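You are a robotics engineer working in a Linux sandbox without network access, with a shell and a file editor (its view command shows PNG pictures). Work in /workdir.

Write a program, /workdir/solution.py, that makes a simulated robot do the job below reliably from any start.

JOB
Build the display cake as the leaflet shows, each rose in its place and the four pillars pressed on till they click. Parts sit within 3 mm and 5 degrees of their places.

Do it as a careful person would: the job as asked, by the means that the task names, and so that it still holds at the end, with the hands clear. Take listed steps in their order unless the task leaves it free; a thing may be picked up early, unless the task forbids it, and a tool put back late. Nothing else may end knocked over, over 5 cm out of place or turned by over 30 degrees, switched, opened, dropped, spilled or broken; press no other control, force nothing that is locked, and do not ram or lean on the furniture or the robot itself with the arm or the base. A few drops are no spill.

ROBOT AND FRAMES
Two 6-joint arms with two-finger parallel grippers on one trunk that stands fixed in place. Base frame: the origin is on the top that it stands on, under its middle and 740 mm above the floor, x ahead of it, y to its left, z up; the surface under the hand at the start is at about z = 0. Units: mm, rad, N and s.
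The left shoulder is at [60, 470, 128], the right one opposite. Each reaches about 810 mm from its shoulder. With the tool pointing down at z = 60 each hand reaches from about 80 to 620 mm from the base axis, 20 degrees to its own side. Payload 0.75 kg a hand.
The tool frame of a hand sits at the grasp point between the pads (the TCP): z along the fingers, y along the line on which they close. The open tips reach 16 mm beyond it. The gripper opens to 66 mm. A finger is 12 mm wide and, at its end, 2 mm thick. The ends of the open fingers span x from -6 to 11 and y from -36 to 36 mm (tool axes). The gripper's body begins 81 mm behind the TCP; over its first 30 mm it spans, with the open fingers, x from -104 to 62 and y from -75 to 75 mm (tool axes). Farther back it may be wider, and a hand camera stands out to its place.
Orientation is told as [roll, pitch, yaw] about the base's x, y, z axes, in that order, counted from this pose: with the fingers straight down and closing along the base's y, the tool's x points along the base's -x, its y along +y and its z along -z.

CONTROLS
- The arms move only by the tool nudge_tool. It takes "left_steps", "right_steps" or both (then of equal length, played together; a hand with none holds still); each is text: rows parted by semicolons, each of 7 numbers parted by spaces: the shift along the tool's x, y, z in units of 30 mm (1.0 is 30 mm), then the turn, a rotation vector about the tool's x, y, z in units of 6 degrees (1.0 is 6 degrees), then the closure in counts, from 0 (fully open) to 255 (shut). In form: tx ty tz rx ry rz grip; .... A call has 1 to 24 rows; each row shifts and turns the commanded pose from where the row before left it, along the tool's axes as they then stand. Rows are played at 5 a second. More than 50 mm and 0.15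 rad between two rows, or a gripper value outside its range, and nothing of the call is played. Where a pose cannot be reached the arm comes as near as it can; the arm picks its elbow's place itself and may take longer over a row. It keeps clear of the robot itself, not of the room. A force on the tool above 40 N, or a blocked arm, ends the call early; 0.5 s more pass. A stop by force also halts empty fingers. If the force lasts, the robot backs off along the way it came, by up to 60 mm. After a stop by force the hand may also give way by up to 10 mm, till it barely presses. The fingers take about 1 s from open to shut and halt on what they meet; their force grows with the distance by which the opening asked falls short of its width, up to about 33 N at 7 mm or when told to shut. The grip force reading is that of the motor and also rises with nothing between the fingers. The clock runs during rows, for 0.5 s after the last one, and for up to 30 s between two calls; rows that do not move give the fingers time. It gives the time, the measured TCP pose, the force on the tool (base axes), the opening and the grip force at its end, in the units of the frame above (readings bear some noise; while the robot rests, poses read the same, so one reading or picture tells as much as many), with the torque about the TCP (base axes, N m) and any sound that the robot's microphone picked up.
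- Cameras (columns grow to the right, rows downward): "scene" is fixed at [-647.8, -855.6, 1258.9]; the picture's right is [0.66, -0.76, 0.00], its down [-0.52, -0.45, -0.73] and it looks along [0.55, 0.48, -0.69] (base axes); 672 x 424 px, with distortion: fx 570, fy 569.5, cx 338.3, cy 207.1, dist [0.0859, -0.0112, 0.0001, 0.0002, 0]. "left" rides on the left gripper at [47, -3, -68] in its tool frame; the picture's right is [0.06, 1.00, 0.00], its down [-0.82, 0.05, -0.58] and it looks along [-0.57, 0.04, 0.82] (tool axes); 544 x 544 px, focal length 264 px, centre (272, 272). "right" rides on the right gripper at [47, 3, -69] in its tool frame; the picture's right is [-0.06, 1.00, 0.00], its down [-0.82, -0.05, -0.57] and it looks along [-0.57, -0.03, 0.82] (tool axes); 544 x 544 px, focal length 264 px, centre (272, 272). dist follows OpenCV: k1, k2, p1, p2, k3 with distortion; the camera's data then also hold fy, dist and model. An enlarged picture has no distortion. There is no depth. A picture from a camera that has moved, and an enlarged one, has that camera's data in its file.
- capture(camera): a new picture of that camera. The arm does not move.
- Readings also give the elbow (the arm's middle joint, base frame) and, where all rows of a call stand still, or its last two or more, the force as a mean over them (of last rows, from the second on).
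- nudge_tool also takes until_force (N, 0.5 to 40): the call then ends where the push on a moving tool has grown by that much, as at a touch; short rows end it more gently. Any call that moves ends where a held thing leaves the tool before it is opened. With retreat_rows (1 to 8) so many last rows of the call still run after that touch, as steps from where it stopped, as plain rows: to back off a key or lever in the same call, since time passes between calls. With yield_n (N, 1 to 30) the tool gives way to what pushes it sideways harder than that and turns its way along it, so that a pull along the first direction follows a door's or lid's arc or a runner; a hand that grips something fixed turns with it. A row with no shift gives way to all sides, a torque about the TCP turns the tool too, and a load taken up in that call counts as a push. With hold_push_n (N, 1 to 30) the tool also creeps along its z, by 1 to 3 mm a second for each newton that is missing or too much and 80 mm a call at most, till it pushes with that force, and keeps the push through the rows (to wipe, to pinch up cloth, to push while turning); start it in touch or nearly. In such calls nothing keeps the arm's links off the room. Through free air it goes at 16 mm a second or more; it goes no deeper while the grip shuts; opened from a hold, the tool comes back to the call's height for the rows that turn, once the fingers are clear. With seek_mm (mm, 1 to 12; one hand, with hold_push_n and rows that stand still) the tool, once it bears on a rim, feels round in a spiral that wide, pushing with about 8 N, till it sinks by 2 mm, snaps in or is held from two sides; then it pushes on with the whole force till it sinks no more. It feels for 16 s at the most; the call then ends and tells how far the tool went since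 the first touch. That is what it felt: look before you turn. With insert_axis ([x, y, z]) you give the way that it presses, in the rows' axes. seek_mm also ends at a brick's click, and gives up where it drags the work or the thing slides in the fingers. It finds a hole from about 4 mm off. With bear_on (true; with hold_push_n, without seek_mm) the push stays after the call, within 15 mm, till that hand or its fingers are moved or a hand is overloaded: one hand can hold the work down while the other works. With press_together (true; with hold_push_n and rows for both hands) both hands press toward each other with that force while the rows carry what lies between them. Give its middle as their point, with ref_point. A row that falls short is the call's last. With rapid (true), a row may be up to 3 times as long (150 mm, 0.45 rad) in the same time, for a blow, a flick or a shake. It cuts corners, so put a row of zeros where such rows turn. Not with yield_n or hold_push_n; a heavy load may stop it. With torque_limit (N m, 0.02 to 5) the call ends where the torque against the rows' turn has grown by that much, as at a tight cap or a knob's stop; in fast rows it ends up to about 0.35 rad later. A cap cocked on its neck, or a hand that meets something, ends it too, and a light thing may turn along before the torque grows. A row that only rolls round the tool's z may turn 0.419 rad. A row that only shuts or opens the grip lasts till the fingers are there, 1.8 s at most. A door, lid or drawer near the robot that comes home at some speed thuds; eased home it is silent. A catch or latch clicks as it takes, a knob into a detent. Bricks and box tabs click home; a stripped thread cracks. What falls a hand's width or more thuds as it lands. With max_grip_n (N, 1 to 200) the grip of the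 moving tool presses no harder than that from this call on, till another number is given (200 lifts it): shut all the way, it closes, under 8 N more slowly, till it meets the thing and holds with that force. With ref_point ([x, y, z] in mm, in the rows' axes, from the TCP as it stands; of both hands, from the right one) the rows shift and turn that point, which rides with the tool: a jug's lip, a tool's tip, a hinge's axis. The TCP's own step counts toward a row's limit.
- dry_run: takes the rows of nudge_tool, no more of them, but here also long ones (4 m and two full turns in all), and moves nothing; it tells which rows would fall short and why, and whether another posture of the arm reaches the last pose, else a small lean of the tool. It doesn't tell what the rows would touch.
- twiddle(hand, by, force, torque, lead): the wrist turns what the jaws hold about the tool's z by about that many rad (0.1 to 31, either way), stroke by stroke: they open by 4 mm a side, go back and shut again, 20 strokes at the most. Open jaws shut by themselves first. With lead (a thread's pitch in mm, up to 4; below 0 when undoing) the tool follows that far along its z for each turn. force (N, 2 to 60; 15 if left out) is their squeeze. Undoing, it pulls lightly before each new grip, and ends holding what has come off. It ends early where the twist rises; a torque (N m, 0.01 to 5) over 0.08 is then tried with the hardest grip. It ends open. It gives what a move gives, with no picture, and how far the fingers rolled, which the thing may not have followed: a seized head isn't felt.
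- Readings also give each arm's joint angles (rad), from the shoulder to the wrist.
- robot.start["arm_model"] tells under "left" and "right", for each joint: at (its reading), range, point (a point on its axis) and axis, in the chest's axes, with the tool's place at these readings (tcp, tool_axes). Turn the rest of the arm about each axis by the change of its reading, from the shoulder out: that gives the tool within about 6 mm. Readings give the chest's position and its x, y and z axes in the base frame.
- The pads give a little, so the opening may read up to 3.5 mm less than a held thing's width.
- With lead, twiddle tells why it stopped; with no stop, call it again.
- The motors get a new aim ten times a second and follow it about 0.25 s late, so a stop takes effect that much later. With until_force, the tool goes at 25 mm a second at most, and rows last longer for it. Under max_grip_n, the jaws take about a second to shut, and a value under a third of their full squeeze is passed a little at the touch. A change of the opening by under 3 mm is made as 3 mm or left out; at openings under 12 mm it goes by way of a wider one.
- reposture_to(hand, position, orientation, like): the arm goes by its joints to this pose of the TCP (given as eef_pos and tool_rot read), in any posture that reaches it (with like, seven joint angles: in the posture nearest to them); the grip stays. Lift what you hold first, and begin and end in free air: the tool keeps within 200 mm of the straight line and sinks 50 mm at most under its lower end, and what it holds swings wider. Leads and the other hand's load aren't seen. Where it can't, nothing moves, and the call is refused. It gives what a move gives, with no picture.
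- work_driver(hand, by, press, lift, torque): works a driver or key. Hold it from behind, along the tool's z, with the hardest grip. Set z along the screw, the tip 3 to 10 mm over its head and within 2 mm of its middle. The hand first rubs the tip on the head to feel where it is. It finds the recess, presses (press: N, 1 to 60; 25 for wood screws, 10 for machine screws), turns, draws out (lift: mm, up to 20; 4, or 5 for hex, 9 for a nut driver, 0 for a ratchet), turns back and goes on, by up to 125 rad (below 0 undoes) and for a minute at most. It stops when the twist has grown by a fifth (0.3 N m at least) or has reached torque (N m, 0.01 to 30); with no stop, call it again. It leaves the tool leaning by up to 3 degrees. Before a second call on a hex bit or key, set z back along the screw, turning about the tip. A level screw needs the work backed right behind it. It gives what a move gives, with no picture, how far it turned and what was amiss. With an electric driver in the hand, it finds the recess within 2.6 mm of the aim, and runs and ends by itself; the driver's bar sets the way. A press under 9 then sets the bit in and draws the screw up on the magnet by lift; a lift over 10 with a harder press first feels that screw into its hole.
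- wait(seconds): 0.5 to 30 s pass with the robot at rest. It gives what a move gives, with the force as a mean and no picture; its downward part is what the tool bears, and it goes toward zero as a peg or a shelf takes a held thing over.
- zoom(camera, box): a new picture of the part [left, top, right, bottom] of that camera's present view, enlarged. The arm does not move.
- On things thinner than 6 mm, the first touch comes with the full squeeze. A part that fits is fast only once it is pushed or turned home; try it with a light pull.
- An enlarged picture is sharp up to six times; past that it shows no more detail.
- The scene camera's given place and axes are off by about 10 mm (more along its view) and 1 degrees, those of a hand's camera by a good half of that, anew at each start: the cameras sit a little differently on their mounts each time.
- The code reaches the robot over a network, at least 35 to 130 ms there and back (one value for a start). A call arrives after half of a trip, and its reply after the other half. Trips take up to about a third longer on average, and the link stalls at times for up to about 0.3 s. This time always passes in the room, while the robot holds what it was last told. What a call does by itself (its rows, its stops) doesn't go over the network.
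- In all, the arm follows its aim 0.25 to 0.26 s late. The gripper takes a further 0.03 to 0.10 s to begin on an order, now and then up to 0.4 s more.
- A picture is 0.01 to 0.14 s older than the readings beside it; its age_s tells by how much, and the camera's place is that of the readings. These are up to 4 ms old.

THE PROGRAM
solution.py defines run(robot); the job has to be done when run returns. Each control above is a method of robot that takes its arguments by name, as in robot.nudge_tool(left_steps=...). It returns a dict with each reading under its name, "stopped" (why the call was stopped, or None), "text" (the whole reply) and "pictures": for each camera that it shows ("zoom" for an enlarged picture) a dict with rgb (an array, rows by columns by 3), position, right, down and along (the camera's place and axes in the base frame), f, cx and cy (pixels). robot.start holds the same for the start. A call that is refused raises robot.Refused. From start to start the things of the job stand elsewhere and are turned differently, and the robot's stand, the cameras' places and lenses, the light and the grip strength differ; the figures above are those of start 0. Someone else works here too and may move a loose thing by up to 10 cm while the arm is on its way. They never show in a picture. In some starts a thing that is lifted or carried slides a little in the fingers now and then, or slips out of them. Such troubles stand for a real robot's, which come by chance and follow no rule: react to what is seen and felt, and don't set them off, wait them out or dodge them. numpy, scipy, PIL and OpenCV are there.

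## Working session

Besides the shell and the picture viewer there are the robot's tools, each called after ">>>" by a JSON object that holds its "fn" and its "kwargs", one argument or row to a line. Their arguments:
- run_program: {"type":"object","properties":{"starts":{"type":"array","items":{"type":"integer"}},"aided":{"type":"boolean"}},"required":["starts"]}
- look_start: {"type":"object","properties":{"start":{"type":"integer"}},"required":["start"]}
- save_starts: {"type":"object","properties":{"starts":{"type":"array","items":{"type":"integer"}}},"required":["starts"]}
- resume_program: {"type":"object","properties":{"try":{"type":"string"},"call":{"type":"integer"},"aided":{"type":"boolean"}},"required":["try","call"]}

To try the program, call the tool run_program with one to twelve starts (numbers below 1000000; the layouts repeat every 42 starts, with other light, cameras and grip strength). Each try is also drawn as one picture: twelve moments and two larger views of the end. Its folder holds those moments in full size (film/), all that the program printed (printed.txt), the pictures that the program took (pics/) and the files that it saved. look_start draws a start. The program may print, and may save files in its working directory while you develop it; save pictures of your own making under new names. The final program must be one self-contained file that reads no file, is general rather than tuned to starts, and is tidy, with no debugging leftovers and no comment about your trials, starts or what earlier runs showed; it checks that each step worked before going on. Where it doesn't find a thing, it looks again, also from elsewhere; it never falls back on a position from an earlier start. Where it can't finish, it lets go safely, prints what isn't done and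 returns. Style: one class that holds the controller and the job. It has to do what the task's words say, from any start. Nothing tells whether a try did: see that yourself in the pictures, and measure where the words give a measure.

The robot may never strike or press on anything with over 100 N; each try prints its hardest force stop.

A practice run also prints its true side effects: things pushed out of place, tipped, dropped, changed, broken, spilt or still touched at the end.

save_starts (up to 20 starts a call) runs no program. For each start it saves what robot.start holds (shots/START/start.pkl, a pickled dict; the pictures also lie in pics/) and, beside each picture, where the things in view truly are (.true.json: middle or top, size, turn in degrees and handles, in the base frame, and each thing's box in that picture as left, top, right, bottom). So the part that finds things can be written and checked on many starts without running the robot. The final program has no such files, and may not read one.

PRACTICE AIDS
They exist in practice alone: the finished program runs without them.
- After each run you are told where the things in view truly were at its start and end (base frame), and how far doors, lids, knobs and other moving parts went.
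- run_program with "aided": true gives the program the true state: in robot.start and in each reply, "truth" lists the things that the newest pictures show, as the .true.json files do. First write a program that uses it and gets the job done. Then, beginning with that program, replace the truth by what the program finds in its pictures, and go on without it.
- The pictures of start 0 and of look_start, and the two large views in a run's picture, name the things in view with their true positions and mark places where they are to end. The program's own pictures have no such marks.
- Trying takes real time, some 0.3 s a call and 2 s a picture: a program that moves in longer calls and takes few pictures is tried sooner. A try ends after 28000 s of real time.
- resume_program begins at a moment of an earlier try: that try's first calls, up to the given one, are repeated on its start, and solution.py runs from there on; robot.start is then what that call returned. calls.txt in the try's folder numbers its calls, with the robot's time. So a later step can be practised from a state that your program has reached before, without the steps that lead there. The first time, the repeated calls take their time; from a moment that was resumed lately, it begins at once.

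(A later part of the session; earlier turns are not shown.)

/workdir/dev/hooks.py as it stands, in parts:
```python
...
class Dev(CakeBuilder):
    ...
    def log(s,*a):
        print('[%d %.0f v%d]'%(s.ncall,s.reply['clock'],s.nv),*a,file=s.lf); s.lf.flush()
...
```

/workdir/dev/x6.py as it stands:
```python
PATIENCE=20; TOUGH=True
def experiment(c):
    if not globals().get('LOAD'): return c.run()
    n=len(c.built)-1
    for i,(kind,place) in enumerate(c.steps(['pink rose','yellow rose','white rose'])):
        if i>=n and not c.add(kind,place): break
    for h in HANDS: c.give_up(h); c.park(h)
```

>>> {"fn": "run_program", "kwargs": {
  "starts": [0,2,4,6,7,8,9,10,15,16,18,19]
}}

```text
start 0: the program ran to its end; ended at 1348 s after 959 calls; force stops 0; side effects: none; picture: runs/022_start0/film.png
truly, at the start (base frame, mm): bottom tier middle [300.0, 0.0, 49.0], turned -90.0 degrees; red paste rose middle [493.0, 217.0, 18.0], turned -178.0 degrees; pink paste rose middle [93.0, 335.0, 18.0], turned 123.0 degrees; yellow paste rose middle [392.0, 319.0, 18.0], turned 120.0 degrees; white paste rose middle [113.0, 167.0, 18.0], turned 11.0 degrees; upper plate middle [375.0, -215.0, 17.0], turned -90.0 degrees; top tier middle [381.0, 208.0, 24.0], turned -85.0 degrees; heart topper middle [441.0, 396.0, 31.0], turned -65.0 degrees; cake pillar middle [118.0, -69.0, 11.0], turned 83.0 degrees; cake pillar middle [356.0, -330.0, 11.0], turned -90.0 degrees; cake pillar middle [240.0, -383.0, 11.0], turned 177.0 degrees; cake pillar middle [166.0, -287.0, 11.0], turned 112.0 degrees; flower block middle [270.0, 275.0, 12.0], turned -90.0 degrees; display cake leaflet middle [558.0, -250.0, 133.0], turned -91.0 degrees
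truly, at the end (base frame, mm): bottom tier middle [299.0, -3.0, 49.0], turned -90.0 degrees; red paste rose middle [299.0, -4.0, 92.0], turned 62.0 degrees; pink paste rose middle [231.0, 50.0, 84.0], turned -45.0 degrees; yellow paste rose middle [213.0, -3.0, 84.0], turned -43.0 degrees; white paste rose middle [231.0, -57.0, 84.0], turned 5.0 degrees; upper plate middle [299.0, -3.0, 170.0], turned 0.0 degrees; top tier middle [300.0, -4.0, 189.0], turned -115.0 degrees; heart topper middle [300.0, -5.0, 232.0], turned 89.0 degrees; cake pillar middle [263.0, -39.0, 124.0], turned -112.0 degrees; cake pillar middle [335.0, 32.0, 124.0], turned -104.0 degrees; cake pillar middle [263.0, 33.0, 124.0], turned -71.0 degrees; cake pillar middle [335.0, -40.0, 124.0], turned -86.0 degrees; flower block middle [270.0, 275.0, 12.0], turned -90.0 degrees; display cake leaflet middle [558.0, -250.0, 133.0], turned -91.0 degrees
The cake is built.

start 2: the program ran to its end; ended at 1231 s after 904 calls; force stops 0; side effects: none; picture: runs/022_start2/film.png
truly, at the start (base frame, mm): bottom tier middle [350.0, 46.0, 49.0], turned -91.0 degrees; red paste rose middle [370.0, 299.0, 22.0], turned -146.0 degrees; pink paste rose middle [583.0, 383.0, 18.0], turned -119.0 degrees; yellow paste rose middle [172.0, 259.0, 18.0], turned 25.0 degrees; white paste rose middle [503.0, 402.0, 18.0], turned -12.0 degrees; upper plate middle [415.0, -180.0, 17.0], turned -104.0 degrees; top tier middle [553.0, 177.0, 24.0], turned -4.0 degrees; heart topper middle [148.0, 335.0, 31.0], turned 73.0 degrees; cake pillar middle [178.0, -180.0, 11.0], turned -58.0 degrees; cake pillar middle [249.0, -250.0, 11.0], turned -107.0 degrees; cake pillar middle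 [214.0, -376.0, 11.0], turned -175.0 degrees; cake pillar middle [398.0, -349.0, 11.0], turned 108.0 degrees; flower block middle [320.0, 325.0, 12.0], turned -90.0 degrees; display cake leaflet middle [628.0, -236.0, 133.0], turned -89.0 degrees
truly, at the end (base frame, mm): bottom tier middle [347.0, 35.0, 49.0], turned -91.0 degrees; red paste rose middle [347.0, 35.0, 92.0], turned -175.0 degrees; pink paste rose middle [280.0, 90.0, 84.0], turned 177.0 degrees; yellow paste rose middle [261.0, 37.0, 84.0], turned -22.0 degrees; white paste rose middle [278.0, -17.0, 84.0], turned -164.0 degrees; upper plate middle [346.0, 35.0, 170.0], turned -91.0 degrees; top tier middle [346.0, 35.0, 189.0], turned -33.0 degrees; heart topper middle [346.0, 36.0, 232.0], turned -91.0 degrees; cake pillar middle [384.0, 70.0, 124.0], turned -112.0 degrees; cake pillar middle [382.0, -2.0, 124.0], turned -66.0 degrees; cake pillar middle [310.0, 0.0, 124.0], turned -70.0 degrees; cake pillar middle [312.0, 72.0, 124.0], turned -92.0 degrees; flower block middle [320.0, 325.0, 12.0], turned -90.0 degrees; display cake leaflet middle [628.0, -236.0, 133.0], turned -89.0 degrees
The cake is built.

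start 4: the program ran to its end; ended at 1056 s after 815 calls; force stops 0; side effects: none; picture: runs/022_start4/film.png
truly, at the start (base frame, mm): bottom tier middle [318.0, -49.0, 49.0], turned -90.0 degrees; red paste rose middle [102.0, 117.0, 18.0], turned 169.0 degrees; pink paste rose middle [341.0, 111.0, 18.0], turned -8.0 degrees; yellow paste rose middle [497.0, 167.0, 18.0], turned 75.0 degrees; white paste rose middle [108.0, 318.0, 18.0], turned 61.0 degrees; upper plate middle [375.0, -265.0, 17.0], turned -90.0 degrees; top tier middle [417.0, 368.0, 24.0], turned 3.0 degrees; heart topper middle [370.0, 233.0, 31.0], turned 102.0 degrees; cake pillar middle [237.0, -345.0, 11.0], turned -94.0 degrees; cake pillar middle [73.0, -148.0, 11.0], turned -53.0 degrees; cake pillar middle [391.0, -378.0, 11.0], turned 81.0 degrees; cake pillar middle [320.0, -387.0, 11.0], turned -102.0 degrees; flower block middle [270.0, 225.0, 12.0], turned -90.0 degrees; display cake leaflet middle [567.0, -264.0, 133.0], turned -91.0 degrees
truly, at the end (base frame, mm): bottom tier middle [315.0, -53.0, 49.0], turned -90.0 degrees; red paste rose middle [315.0, -53.0, 92.0], turned 135.0 degrees; pink paste rose middle [247.0, 0.0, 84.0], turned 52.0 degrees; yellow paste rose middle [229.0, -54.0, 84.0], turned -54.0 degrees; white paste rose middle [248.0, -106.0, 84.0], turned 116.0 degrees; upper plate middle [316.0, -53.0, 170.0], turned -89.0 degrees; top tier middle [316.0, -53.0, 189.0], turned -56.0 degrees; heart topper middle [316.0, -53.0, 232.0], turned 91.0 degrees; cake pillar middle [280.0, -89.0, 124.0], turned -75.0 degrees; cake pillar middle [352.0, -88.0, 124.0], turned -44.0 degrees; cake pillar middle [279.0, -17.0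, 124.0], turned -97.0 degrees; flower block middle [270.0, 225.0, 12.0], turned -90.0 degrees; display cake leaflet middle [567.0, -264.0, 133.0], turned -91.0 degrees
The cake is built.

start 6: the program ran to its end; ended at 1183 s after 885 calls; force stops 0; side effects: none; picture: runs/022_start6/film.png
truly, at the start (base frame, mm): bottom tier middle [250.0, -50.0, 49.0], turned -90.0 degrees; red paste rose middle [522.0, 328.0, 23.0], turned -115.0 degrees; pink paste rose middle [312.0, 222.0, 18.0], turned 81.0 degrees; yellow paste rose middle [123.0, 319.0, 18.0], turned -115.0 degrees; white paste rose middle [454.0, 130.0, 18.0], turned -162.0 degrees; upper plate middle [325.0, -265.0, 17.0], turned -90.0 degrees; top tier middle [335.0, 140.0, 24.0], turned -90.0 degrees; heart topper middle [453.0, -26.0, 31.0], turned 151.0 degrees; cake pillar middle [189.0, -370.0, 11.0], turned 153.0 degrees; cake pillar middle [320.0, -389.0, 11.0], turned -83.0 degrees; cake pillar middle [126.0, -252.0, 11.0], turned 82.0 degrees; cake pillar middle [218.0, -496.0, 11.0], turned -40.0 degrees; flower block middle [220.0, 225.0, 12.0], turned -90.0 degrees; display cake leaflet middle [515.0, -300.0, 133.0], turned -90.0 degrees
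truly, at the end (base frame, mm): bottom tier middle [250.0, -58.0, 49.0], turned -89.0 degrees; red paste rose middle [249.0, -57.0, 92.0], turned 151.0 degrees; pink paste rose middle [181.0, -5.0, 84.0], turned -79.0 degrees; yellow paste rose middle [163.0, -58.0, 84.0], turned -64.0 degrees; white paste rose middle [182.0, -112.0, 84.0], turned 119.0 degrees; upper plate middle [250.0, -59.0, 170.0], turned 1.0 degrees; top tier middle [249.0, -59.0, 189.0], turned -119.0 degrees; heart topper middle [249.0, -58.0, 232.0], turned 91.0 degrees; cake pillar middle [286.0, -94.0, 124.0], turned -51.0 degrees; cake pillar middle [213.0, -22.0, 124.0], turned -77.0 degrees; cake pillar middle [214.0, -94.0, 124.0], turned -98.0 degrees; cake pillar middle [285.0, -22.0, 124.0], turned -87.0 degrees; display cake leaflet middle [515.0, -300.0, 133.0], turned -90.0 degrees; flower block middle [220.0, 225.0, 12.0], turned -90.0 degrees
The cake is built.

start 7: the program ran to its end; ended at 1200 s after 906 calls; force stops 0; side effects: none; picture: runs/022_start7/film.png
truly, at the start (base frame, mm): bottom tier middle [323.0, -1.0, 49.0], turned -87.0 degrees; red paste rose middle [254.0, 246.0, 18.0], turned 24.0 degrees; pink paste rose middle [592.0, 191.0, 18.0], turned 115.0 degrees; yellow paste rose middle [519.0, 259.0, 18.0], turned 8.0 degrees; white paste rose middle [507.0, 361.0, 18.0], turned 66.0 degrees; upper plate middle [415.0, -238.0, 17.0], turned -104.0 degrees; top tier middle [422.0, 239.0, 24.0], turned 13.0 degrees; heart topper middle [508.0, 65.0, 31.0], turned -46.0 degrees; cake pillar middle [201.0, -168.0, 11.0], turned -14.0 degrees; cake pillar middle [309.0, -380.0, 11.0], turned -156.0 degrees; cake pillar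 middle [221.0, -246.0, 11.0], turned -164.0 degrees; cake pillar middle [464.0, -394.0, 11.0], turned -13.0 degrees; flower block middle [320.0, 275.0, 12.0], turned -90.0 degrees; display cake leaflet middle [623.0, -275.0, 133.0], turned -92.0 degrees
truly, at the end (base frame, mm): bottom tier middle [321.0, -9.0, 49.0], turned -86.0 degrees; red paste rose middle [321.0, -10.0, 92.0], turned 12.0 degrees; pink paste rose middle [248.0, 40.0, 84.0], turned 78.0 degrees; yellow paste rose middle [234.0, -15.0, 84.0], turned -179.0 degrees; white paste rose middle [257.0, -67.0, 84.0], turned -53.0 degrees; upper plate middle [320.0, -9.0, 170.0], turned -86.0 degrees; top tier middle [320.0, -9.0, 189.0], turned -44.0 degrees; heart topper middle [320.0, -10.0, 232.0], turned -86.0 degrees; cake pillar middle [360.0, -42.0, 124.0], turned -120.0 degrees; cake pillar middle [282.0, 24.0, 124.0], turned -70.0 degrees; cake pillar middle [288.0, -48.0, 124.0], turned -81.0 degrees; flower block middle [320.0, 275.0, 12.0], turned -90.0 degrees; display cake leaflet middle [623.0, -275.0, 133.0], turned -92.0 degrees
The cake is built.

start 8: the program ran to its end; ended at 1357 s after 993 calls; force stops 0; side effects: none; picture: runs/022_start8/film.png
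truly, at the start (base frame, mm): bottom tier middle [300.0, -50.0, 49.0], turned -90.0 degrees; red paste rose middle [478.0, 258.0, 18.0], turned 20.0 degrees; pink paste rose middle [365.0, 271.0, 18.0], turned 29.0 degrees; yellow paste rose middle [501.0, 8.0, 18.0], turned -171.0 degrees; white paste rose middle [600.0, 102.0, 18.0], turned 92.0 degrees; upper plate middle [374.0, -273.0, 17.0], turned -97.0 degrees; top tier middle [365.0, 153.0, 24.0], turned -90.0 degrees; heart topper middle [347.0, 394.0, 31.0], turned 115.0 degrees; cake pillar middle [400.0, -427.0, 11.0], turned -99.0 degrees; cake pillar middle [180.0, -363.0, 11.0], turned -79.0 degrees; cake pillar middle [166.0, -230.0, 11.0], turned 20.0 degrees; cake pillar middle [250.0, -234.0, 11.0], turned 128.0 degrees; flower block middle [270.0, 225.0, 12.0], turned -90.0 degrees; display cake leaflet middle [575.0, -318.0, 133.0], turned -92.0 degrees
truly, at the end (base frame, mm): bottom tier middle [297.0, -57.0, 49.0], turned -89.0 degrees; red paste rose middle [297.0, -58.0, 92.0], turned -40.0 degrees; pink paste rose middle [228.0, -5.0, 84.0], turned -145.0 degrees; yellow paste rose middle [211.0, -58.0, 84.0], turned -76.0 degrees; white paste rose middle [230.0, -111.0, 84.0], turned 50.0 degrees; upper plate middle [297.0, -58.0, 170.0], turned 1.0 degrees; top tier middle [298.0, -58.0, 189.0], turned -107.0 degrees; heart topper middle [298.0, -58.0, 232.0], turned -88.0 degrees; cake pillar middle [333.0, -21.0, 124.0], turned -102.0 degrees; cake pillar middle [261.0, -22.0, 124.0], turned -49.0 degrees; cake pillar middle [262.0, -94.0, 124.0], turned -109.0 degrees; cake pillar middle [334.0, -93.0, 124.0], turned -123.0 degrees; display cake leaflet middle [575.0, -318.0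, 133.0], turned -92.0 degrees; flower block middle [270.0, 225.0, 12.0], turned -90.0 degrees
The cake is built.

start 9: the program ran to its end; ended at 1227 s after 911 calls; force stops 0; side effects: none; picture: runs/022_start9/film.png
truly, at the start (base frame, mm): bottom tier middle [368.0, -62.0, 49.0], turned -92.0 degrees; red paste rose middle [266.0, 326.0, 18.0], turned -84.0 degrees; pink paste rose middle [553.0, 107.0, 18.0], turned -45.0 degrees; yellow paste rose middle [86.0, 218.0, 18.0], turned -89.0 degrees; white paste rose middle [190.0, 324.0, 18.0], turned 139.0 degrees; upper plate middle [429.0, -415.0, 17.0], turned 7.0 degrees; top tier middle [430.0, 147.0, 24.0], turned -88.0 degrees; heart topper middle [415.0, 332.0, 31.0], turned -63.0 degrees; cake pillar middle [295.0, -233.0, 11.0], turned -15.0 degrees; cake pillar middle [244.0, -325.0, 11.0], turned 16.0 degrees; cake pillar middle [211.0, -470.0, 11.0], turned 45.0 degrees; cake pillar middle [455.0, -244.0, 11.0], turned -173.0 degrees; flower block middle [328.0, 238.0, 12.0], turned -86.0 degrees; display cake leaflet middle [623.0, -262.0, 133.0], turned -88.0 degrees
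truly, at the end (base frame, mm): bottom tier middle [367.0, -70.0, 49.0], turned -91.0 degrees; red paste rose middle [368.0, -70.0, 92.0], turned 118.0 degrees; pink paste rose middle [300.0, -15.0, 84.0], turned -19.0 degrees; yellow paste rose middle [280.0, -68.0, 84.0], turned 70.0 degrees; white paste rose middle [298.0, -121.0, 84.0], turned -143.0 degrees; upper plate middle [368.0, -70.0, 170.0], turned -1.0 degrees; top tier middle [368.0, -70.0, 189.0], turned -80.0 degrees; heart topper middle [368.0, -70.0, 232.0], turned -92.0 degrees; cake pillar middle [403.0, -106.0, 124.0], turned -62.0 degrees; cake pillar middle [332.0, -33.0, 124.0], turned -76.0 degrees; cake pillar middle [331.0, -105.0, 124.0], turned -82.0 degrees; flower block middle [328.0, 238.0, 12.0], turned -86.0 degrees; display cake leaflet middle [623.0, -262.0, 133.0], turned -88.0 degrees
The cake is built.

start 10: the program ran to its end; ended at 1305 s after 1020 calls; force stops 0; side effects: none; picture: runs/022_start10/film.png
truly, at the start (base frame, mm): bottom tier middle [350.0, -50.0, 49.0], turned -90.0 degrees; red paste rose middle [582.0, 74.0, 18.0], turned -82.0 degrees; pink paste rose middle [199.0, 158.0, 18.0], turned 133.0 degrees; yellow paste rose middle [238.0, 280.0, 18.0], turned -19.0 degrees; white paste rose middle [532.0, -15.0, 18.0], turned -87.0 degrees; upper plate middle [436.0, -261.0, 17.0], turned -91.0 degrees; top tier middle [426.0, 160.0, 24.0], turned -94.0 degrees; heart topper middle [598.0, 262.0, 31.0], turned -159.0 degrees; cake pillar middle [289.0, -445.0, 11.0], turned -137.0 degrees; cake pillar middle [248.0, -225.0, 11.0], turned 129.0 degrees; cake pillar middle [212.0, -313.0, 11.0], turned 168.0 degrees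; cake pillar middle [436.0, -397.0, 11.0], turned 5.0 degrees; flower block middle [320.0, 225.0, 12.0], turned -90.0 degrees; display cake leaflet middle [626.0, -316.0, 133.0], turned -90.0 degrees
truly, at the end (base frame, mm): bottom tier middle [352.0, -49.0, 49.0], turned -90.0 degrees; red paste rose middle [352.0, -50.0, 92.0], turned 119.0 degrees; pink paste rose middle [285.0, 6.0, 84.0], turned -124.0 degrees; yellow paste rose middle [265.0, -48.0, 84.0], turned -29.0 degrees; white paste rose middle [283.0, -101.0, 84.0], turned -109.0 degrees; upper plate middle [352.0, -50.0, 170.0], turned -90.0 degrees; top tier middle [352.0, -50.0, 189.0], turned -96.0 degrees; heart topper middle [352.0, -50.0, 232.0], turned 89.0 degrees; cake pillar middle [389.0, -13.0, 124.0], turned -54.0 degrees; cake pillar middle [317.0, -13.0, 124.0], turned -91.0 degrees; cake pillar middle [388.0, -85.0, 124.0], turned -43.0 degrees; cake pillar middle [316.0, -85.0, 124.0], turned -127.0 degrees; display cake leaflet middle [626.0, -316.0, 133.0], turned -90.0 degrees; flower block middle [320.0, 225.0, 12.0], turned -90.0 degrees
The cake is built.

start 15: the program ran to its end; ended at 1272 s after 992 calls; force stops 0; side effects: none; picture: runs/022_start15/film.png
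truly, at the start (base frame, mm): bottom tier middle [250.0, 50.0, 49.0], turned -90.0 degrees; red paste rose middle [476.0, 250.0, 18.0], turned -100.0 degrees; pink paste rose middle [299.0, 409.0, 18.0], turned -32.0 degrees; yellow paste rose middle [524.0, 270.0, 18.0], turned -77.0 degrees; white paste rose middle [324.0, 484.0, 18.0], turned 75.0 degrees; upper plate middle [307.0, -191.0, 17.0], turned -123.0 degrees; top tier middle [322.0, 247.0, 24.0], turned -89.0 degrees; heart topper middle [85.0, 312.0, 31.0], turned 48.0 degrees; cake pillar middle [99.0, -256.0, 11.0], turned 118.0 degrees; cake pillar middle [340.0, -394.0, 11.0], turned 36.0 degrees; cake pillar middle [33.0, -144.0, 11.0], turned -161.0 degrees; cake pillar middle [201.0, -393.0, 11.0], turned -82.0 degrees; display cake leaflet middle [516.0, -244.0, 133.0], turned -91.0 degrees; flower block middle [220.0, 325.0, 12.0], turned -90.0 degrees
truly, at the end (base frame, mm): bottom tier middle [249.0, 47.0, 49.0], turned -91.0 degrees; red paste rose middle [249.0, 47.0, 92.0], turned 58.0 degrees; pink paste rose middle [182.0, 102.0, 84.0], turned 81.0 degrees; yellow paste rose middle [162.0, 49.0, 84.0], turned 108.0 degrees; white paste rose middle [179.0, -4.0, 84.0], turned -150.0 degrees; upper plate middle [248.0, 47.0, 170.0], turned -91.0 degrees; top tier middle [248.0, 47.0, 189.0], turned -136.0 degrees; heart topper middle [248.0, 47.0, 232.0], turned -91.0 degrees; cake pillar middle [284.0, 11.0, 124.0], turned -109.0 degrees; cake pillar middle [285.0, 83.0, 124.0], turned -71.0 degrees; cake pillar middle [212.0, 12.0, 124.0], turned -55.0 degrees; cake pillar middle [213.0, 84.0, 124.0], turned -56.0 degrees; display cake leaflet middle [516.0, -244.0, 133.0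], turned -91.0 degrees; flower block middle [220.0, 325.0, 12.0], turned -90.0 degrees
The cake is built.

start 16: the program ran to its end; ended at 1536 s after 1169 calls; force stops 0; side effects: none; picture: runs/022_start16/film.png
truly, at the start (base frame, mm): bottom tier middle [350.0, -50.0, 49.0], turned -90.0 degrees; red paste rose middle [391.0, 210.0, 18.0], turned -115.0 degrees; pink paste rose middle [542.0, -8.0, 18.0], turned 62.0 degrees; yellow paste rose middle [318.0, 414.0, 18.0], turned -54.0 degrees; white paste rose middle [110.0, 109.0, 18.0], turned -141.0 degrees; upper plate middle [425.0, -265.0, 17.0], turned -90.0 degrees; top tier middle [537.0, 215.0, 24.0], turned 60.0 degrees; heart topper middle [156.0, 248.0, 31.0], turned 96.0 degrees; cake pillar middle [125.0, -272.0, 11.0], turned -162.0 degrees; cake pillar middle [276.0, -385.0, 11.0], turned 145.0 degrees; cake pillar middle [440.0, -378.0, 11.0], turned 106.0 degrees; cake pillar middle [138.0, -156.0, 11.0], turned 131.0 degrees; flower block middle [320.0, 225.0, 12.0], turned -90.0 degrees; display cake leaflet middle [614.0, -332.0, 133.0], turned -89.0 degrees
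truly, at the end (base frame, mm): bottom tier middle [349.0, -54.0, 49.0], turned -90.0 degrees; red paste rose middle [350.0, -54.0, 92.0], turned 119.0 degrees; pink paste rose middle [282.0, 0.0, 84.0], turned 78.0 degrees; yellow paste rose middle [263.0, -54.0, 84.0], turned -121.0 degrees; white paste rose middle [280.0, -106.0, 84.0], turned 112.0 degrees; upper plate middle [349.0, -54.0, 170.0], turned -90.0 degrees; top tier middle [349.0, -54.0, 189.0], turned 47.0 degrees; heart topper middle [350.0, -54.0, 232.0], turned -91.0 degrees; cake pillar middle [385.0, -90.0, 124.0], turned -90.0 degrees; cake pillar middle [313.0, -18.0, 124.0], turned -77.0 degrees; cake pillar middle [385.0, -18.0, 124.0], turned -103.0 degrees; cake pillar middle [313.0, -90.0, 124.0], turned -120.0 degrees; display cake leaflet middle [614.0, -332.0, 133.0], turned -89.0 degrees; flower block middle [320.0, 225.0, 12.0], turned -90.0 degrees
The cake is built.

start 18: the program ran to its end; ended at 1121 s after 860 calls; force stops 0; side effects: none; picture: runs/022_start18/film.png
truly, at the start (base frame, mm): bottom tier middle [350.0, -50.0, 49.0], turned -90.0 degrees; red paste rose middle [258.0, 380.0, 18.0], turned 140.0 degrees; pink paste rose middle [139.0, 273.0, 18.0], turned -155.0 degrees; yellow paste rose middle [402.0, 234.0, 18.0], turned -7.0 degrees; white paste rose middle [413.0, 298.0, 18.0], turned -84.0 degrees; upper plate middle [425.0, -265.0, 17.0], turned -90.0 degrees; top tier middle [496.0, 144.0, 24.0], turned -92.0 degrees; heart topper middle [98.0, 54.0, 31.0], turned -31.0 degrees; cake pillar middle [401.0, -477.0, 11.0], turned -26.0 degrees; cake pillar middle [299.0, -230.0, 11.0], turned 138.0 degrees; cake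 pillar middle [434.0, -378.0, 11.0], turned -76.0 degrees; cake pillar middle [192.0, -224.0, 11.0], turned -179.0 degrees; flower block middle [320.0, 225.0, 12.0], turned -90.0 degrees; display cake leaflet middle [620.0, -247.0, 133.0], turned -89.0 degrees
truly, at the end (base frame, mm): bottom tier middle [347.0, -54.0, 49.0], turned -90.0 degrees; red paste rose middle [347.0, -55.0, 92.0], turned 135.0 degrees; pink paste rose middle [279.0, -1.0, 84.0], turned -54.0 degrees; yellow paste rose middle [261.0, -54.0, 84.0], turned -123.0 degrees; white paste rose middle [279.0, -108.0, 84.0], turned -144.0 degrees; upper plate middle [348.0, -54.0, 170.0], turned -90.0 degrees; top tier middle [347.0, -54.0, 189.0], turned -120.0 degrees; heart topper middle [346.0, -54.0, 232.0], turned -91.0 degrees; cake pillar middle [384.0, -18.0, 124.0], turned -106.0 degrees; cake pillar middle [311.0, -90.0, 124.0], turned -94.0 degrees; cake pillar middle [312.0, -18.0, 124.0], turned -107.0 degrees; cake pillar middle [383.0, -90.0, 124.0], turned -126.0 degrees; flower block middle [320.0, 225.0, 12.0], turned -90.0 degrees; display cake leaflet middle [620.0, -247.0, 133.0], turned -89.0 degrees
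The cake is built.

start 19: the program ran to its end; ended at 1063 s after 822 calls; force stops 0; side effects: none; picture: runs/022_start19/film.png
truly, at the start (base frame, mm): bottom tier middle [350.0, -50.0, 49.0], turned -90.0 degrees; red paste rose middle [421.0, 186.0, 18.0], turned -162.0 degrees; pink paste rose middle [179.0, 263.0, 18.0], turned -84.0 degrees; yellow paste rose middle [497.0, 210.0, 18.0], turned 175.0 degrees; white paste rose middle [452.0, 270.0, 18.0], turned -59.0 degrees; upper plate middle [424.0, -275.0, 17.0], turned -84.0 degrees; top tier middle [575.0, 58.0, 24.0], turned -69.0 degrees; heart topper middle [218.0, 190.0, 31.0], turned -21.0 degrees; cake pillar middle [240.0, -481.0, 11.0], turned 113.0 degrees; cake pillar middle [262.0, -228.0, 11.0], turned -157.0 degrees; cake pillar middle [262.0, -366.0, 11.0], turned 152.0 degrees; cake pillar middle [403.0, -490.0, 11.0], turned -95.0 degrees; flower block middle [320.0, 225.0, 12.0], turned -90.0 degrees; display cake leaflet middle [624.0, -290.0, 133.0], turned -90.0 degrees
truly, at the end (base frame, mm): bottom tier middle [346.0, -53.0, 49.0], turned -91.0 degrees; red paste rose middle [345.0, -53.0, 92.0], turned 29.0 degrees; pink paste rose middle [279.0, 1.0, 84.0], turned 23.0 degrees; yellow paste rose middle [259.0, -51.0, 84.0], turned 62.0 degrees; white paste rose middle [277.0, -106.0, 84.0], turned -172.0 degrees; upper plate middle [346.0, -52.0, 170.0], turned -91.0 degrees; top tier middle [345.0, -52.0, 189.0], turned -98.0 degrees; heart topper middle [345.0, -52.0, 232.0], turned 89.0 degrees; cake pillar middle [309.0, -89.0, 124.0], turned -81.0 degrees; cake pillar middle [311.0, -17.0, 124.0], turned -78.0 degrees; cake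 pillar middle [383.0, -18.0, 124.0], turned -113.0 degrees; cake pillar middle [381.0, -90.0, 124.0], turned -44.0 degrees; flower block middle [320.0, 225.0, 12.0], turned -90.0 degrees; display cake leaflet middle [624.0, -290.0, 133.0], turned -90.0 degrees
The cake is built.
```

```bash
cd /workdir; cat > dev/ev.sh <<'E'
#!/bin/bash
for d in "$@"; do echo "## $d $(grep -c 'insert False' $d/log.txt) failed inserts, $(grep -c '> put_down' $d/log.txt) put downs, $(grep 'real time' $d/log.txt | awk '{print int($6)" real",int($8)" cpu"}')"; grep -E "GIVE|lost|NOTE|travel failed|not permitted|cake not seen|collect_near|plan None|inspect None|pick \(False|watch False|press False|in hand False|Error|add .* False" $d/log.txt | grep -v "heard: snap'\]" | cut -c1-${W:-150}; done
E
chmod +x dev/ev.sh; dev/ev.sh runs/022_start*
```

```text
## runs/022_start0 1 failed inserts, 4 put downs, 1077 real 80 cpu
[7 11 v1] cake not seen left
[83 163 v24] travel failed left [169.68 321.72 258.3 ]
[183 329 v47] NOTE None ['heard: thud']
[186 331 v48] pick (False, 44.1, 0.0) 
[194 346 v50] inspect None 
[210 374 v54] plan None 
## runs/022_start10 6 failed inserts, 3 put downs, 1091 real 76 cpu
[7 11 v1] cake not seen left
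[491 663 v117] GIVE UP right 26.4
## runs/022_start15 1 failed inserts, 6 put downs, 1083 real 83 cpu
[7 11 v1] cake not seen left
[10 14 v2] cake not seen left
[10 14 v2] travel failed left [250.55  -5.59 259.21]
[49 88 v14] cake not seen right
[108 186 v31] travel failed right [ 277.05 -441.05  253.86]
## runs/022_start16 1 failed inserts, 5 put downs, 1308 real 137 cpu
[117 240 v34] collect_near white rose 2 3 [] 4s
[117 240 v34] inspect None (7s cpu)
[284 454 v67] NOTE None ['heard: thud']
[287 456 v68] pick (False, 44.5, 0.0) 
[293 465 v70] inspect None 
[590 841 v128] pick (False, 32.7, 0.0) 
[609 866 v131] pick (False, 33.2, 0.0) 
[719 1006 v150] pick (False, 33.0, 0.0) 
[738 1028 v153] pick (False, 33.2, 0.1) 
[756 1050 v156] pick (False, 33.3, 0.1) 
[773 1071 v159] pick (False, 33.2, 0.1) 
[792 1094 v162] pick (False, 33.2, 0.0) 
[811 1117 v165] pick (False, 33.1, 0.1) 
[828 1139 v168] pick (False, 33.2, 0.1) 
[846 1161 v171] pick (False, 33.1, 0.0) 
## runs/022_start18 0 failed inserts, 2 put downs, 964 real 80 cpu
[26 49 v7] cake not seen left
[174 308 v46] travel failed left [148.27 273.82  80.93]
[174 308 v46] pick (False, 44.0, 0.2) 
[726 958 v155] pick (False, 56.5, 0.0) 
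[733 969 v157] inspect None 
## runs/022_start19 1 failed inserts, 1 put downs, 992 real 104 cpu
[45 87 v13] cake not seen right
[535 727 v124] not permitted right [ 239.4 -469.9   18.1] tilt 138.5 az -67 head -67.4
[537 728 v124] not permitted right [ 242.6 -477.6   19.3] tilt 148.5 az -67 head -67.4
[552 747 v125] pick (False, 32.7, 0.1) 
[560 757 v127] not permitted right [ 242.4 -468.    17.3] tilt 139.0 az -67 head -67.5
[562 758 v127] not permitted right [ 245.7 -475.8   18.5] tilt 149.0 az -67 head -67.5
[789 1025 v171] travel failed left [349.31 -47.55 288.05]
## runs/022_start2 1 failed inserts, 2 put downs, 1154 real 138 cpu
[119 224 v35] collect_near red rose 4 26 [] 59s
[344 570 v85] travel failed right [249.52 -74.56 116.22]
## runs/022_start4 0 failed inserts, 1 put downs, 933 real 80 cpu
[7 11 v1] cake not seen left
[10 15 v2] cake not seen left
[10 15 v2] travel failed left [252.15  -6.08 258.65]
[343 506 v83] travel failed left [109.61 318.38  81.38]
[343 506 v83] pick (False, 44.5, 0.0) 
[589 802 v131] not permitted right [ 244.3 -354.2   18.3] tilt 138.8 az 87 head 87.0
## runs/022_start6 0 failed inserts, 3 put downs, 1027 real 83 cpu
[7 11 v1] cake not seen left
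[10 15 v2] cake not seen left
[10 15 v2] travel failed left [252.79  -5.6  259.07]
[26 43 v7] cake not seen left
[290 437 v68] travel failed left [128.46 319.23  81.62]
[290 437 v68] pick (False, 44.5, 0.1) 
[301 454 v70] travel failed left [128.12 319.49  81.72]
[301 454 v70] pick (False, 44.5, 0.1) 
## runs/022_start7 0 failed inserts, 3 put downs, 1099 real 103 cpu
[7 10 v1] cake not seen left
[388 573 v93] travel failed right [ 185.1  -176.7   115.58]
[547 772 v126] pick (False, 32.8, 0.0) 
[789 1065 v175] inspect None 
## runs/022_start8 1 failed inserts, 6 put downs, 1121 real 82 cpu
[56 108 v16] cake not seen right
[122 241 v34] not permitted left [476.8 246.5  21.1] tilt 139.5 az 110 head 110.2
[155 279 v39] not permitted left [460.  337.2  21. ] tilt 139.5 az 140 head 139.8
[414 613 v92] GIVE UP left 26.4
[932 1269 v194] inspect None 
## runs/022_start9 3 failed inserts, 3 put downs, 1094 real 90 cpu
[769 1060 v170] GIVE UP left 36.3
```

```bash
cd /workdir; wc -l src/*.py dev/hooks.py dev/x6.py; ls runs | tail -15; cat dev/ev.sh
```

```text
  153 src/a_geometry.py
  189 src/b_shapes.py
  179 src/c_vision.py
  250 src/d_finding.py
  356 src/e_motion.py
  151 src/f_survey.py
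  384 src/g_handling.py
   71 src/h_job.py
    3 src/z_run.py
  113 dev/hooks.py
    7 dev/x6.py
 1856 total
020_start3
020_start5
021_start1
022_start0
022_start10
022_start15
022_start16
022_start18
022_start19
022_start2
022_start4
022_start6
022_start7
022_start8
022_start9
#!/bin/bash
for d in "$@"; do echo "## $d $(grep -c 'insert False' $d/log.txt) failed inserts, $(grep -c '> put_down' $d/log.txt) put downs, $(grep 'real time' $d/log.txt | awk '{print int($6)" real",int($8)" cpu"}')"; grep -E "GIVE|lost|NOTE|travel failed|not permitted|cake not seen|collect_near|plan None|inspect None|pick \(False|watch False|press False|in hand False|Error|add .* False" $d/log.txt | grep -v "heard: snap'\]" | cut -c1-${W:-150}; done
```

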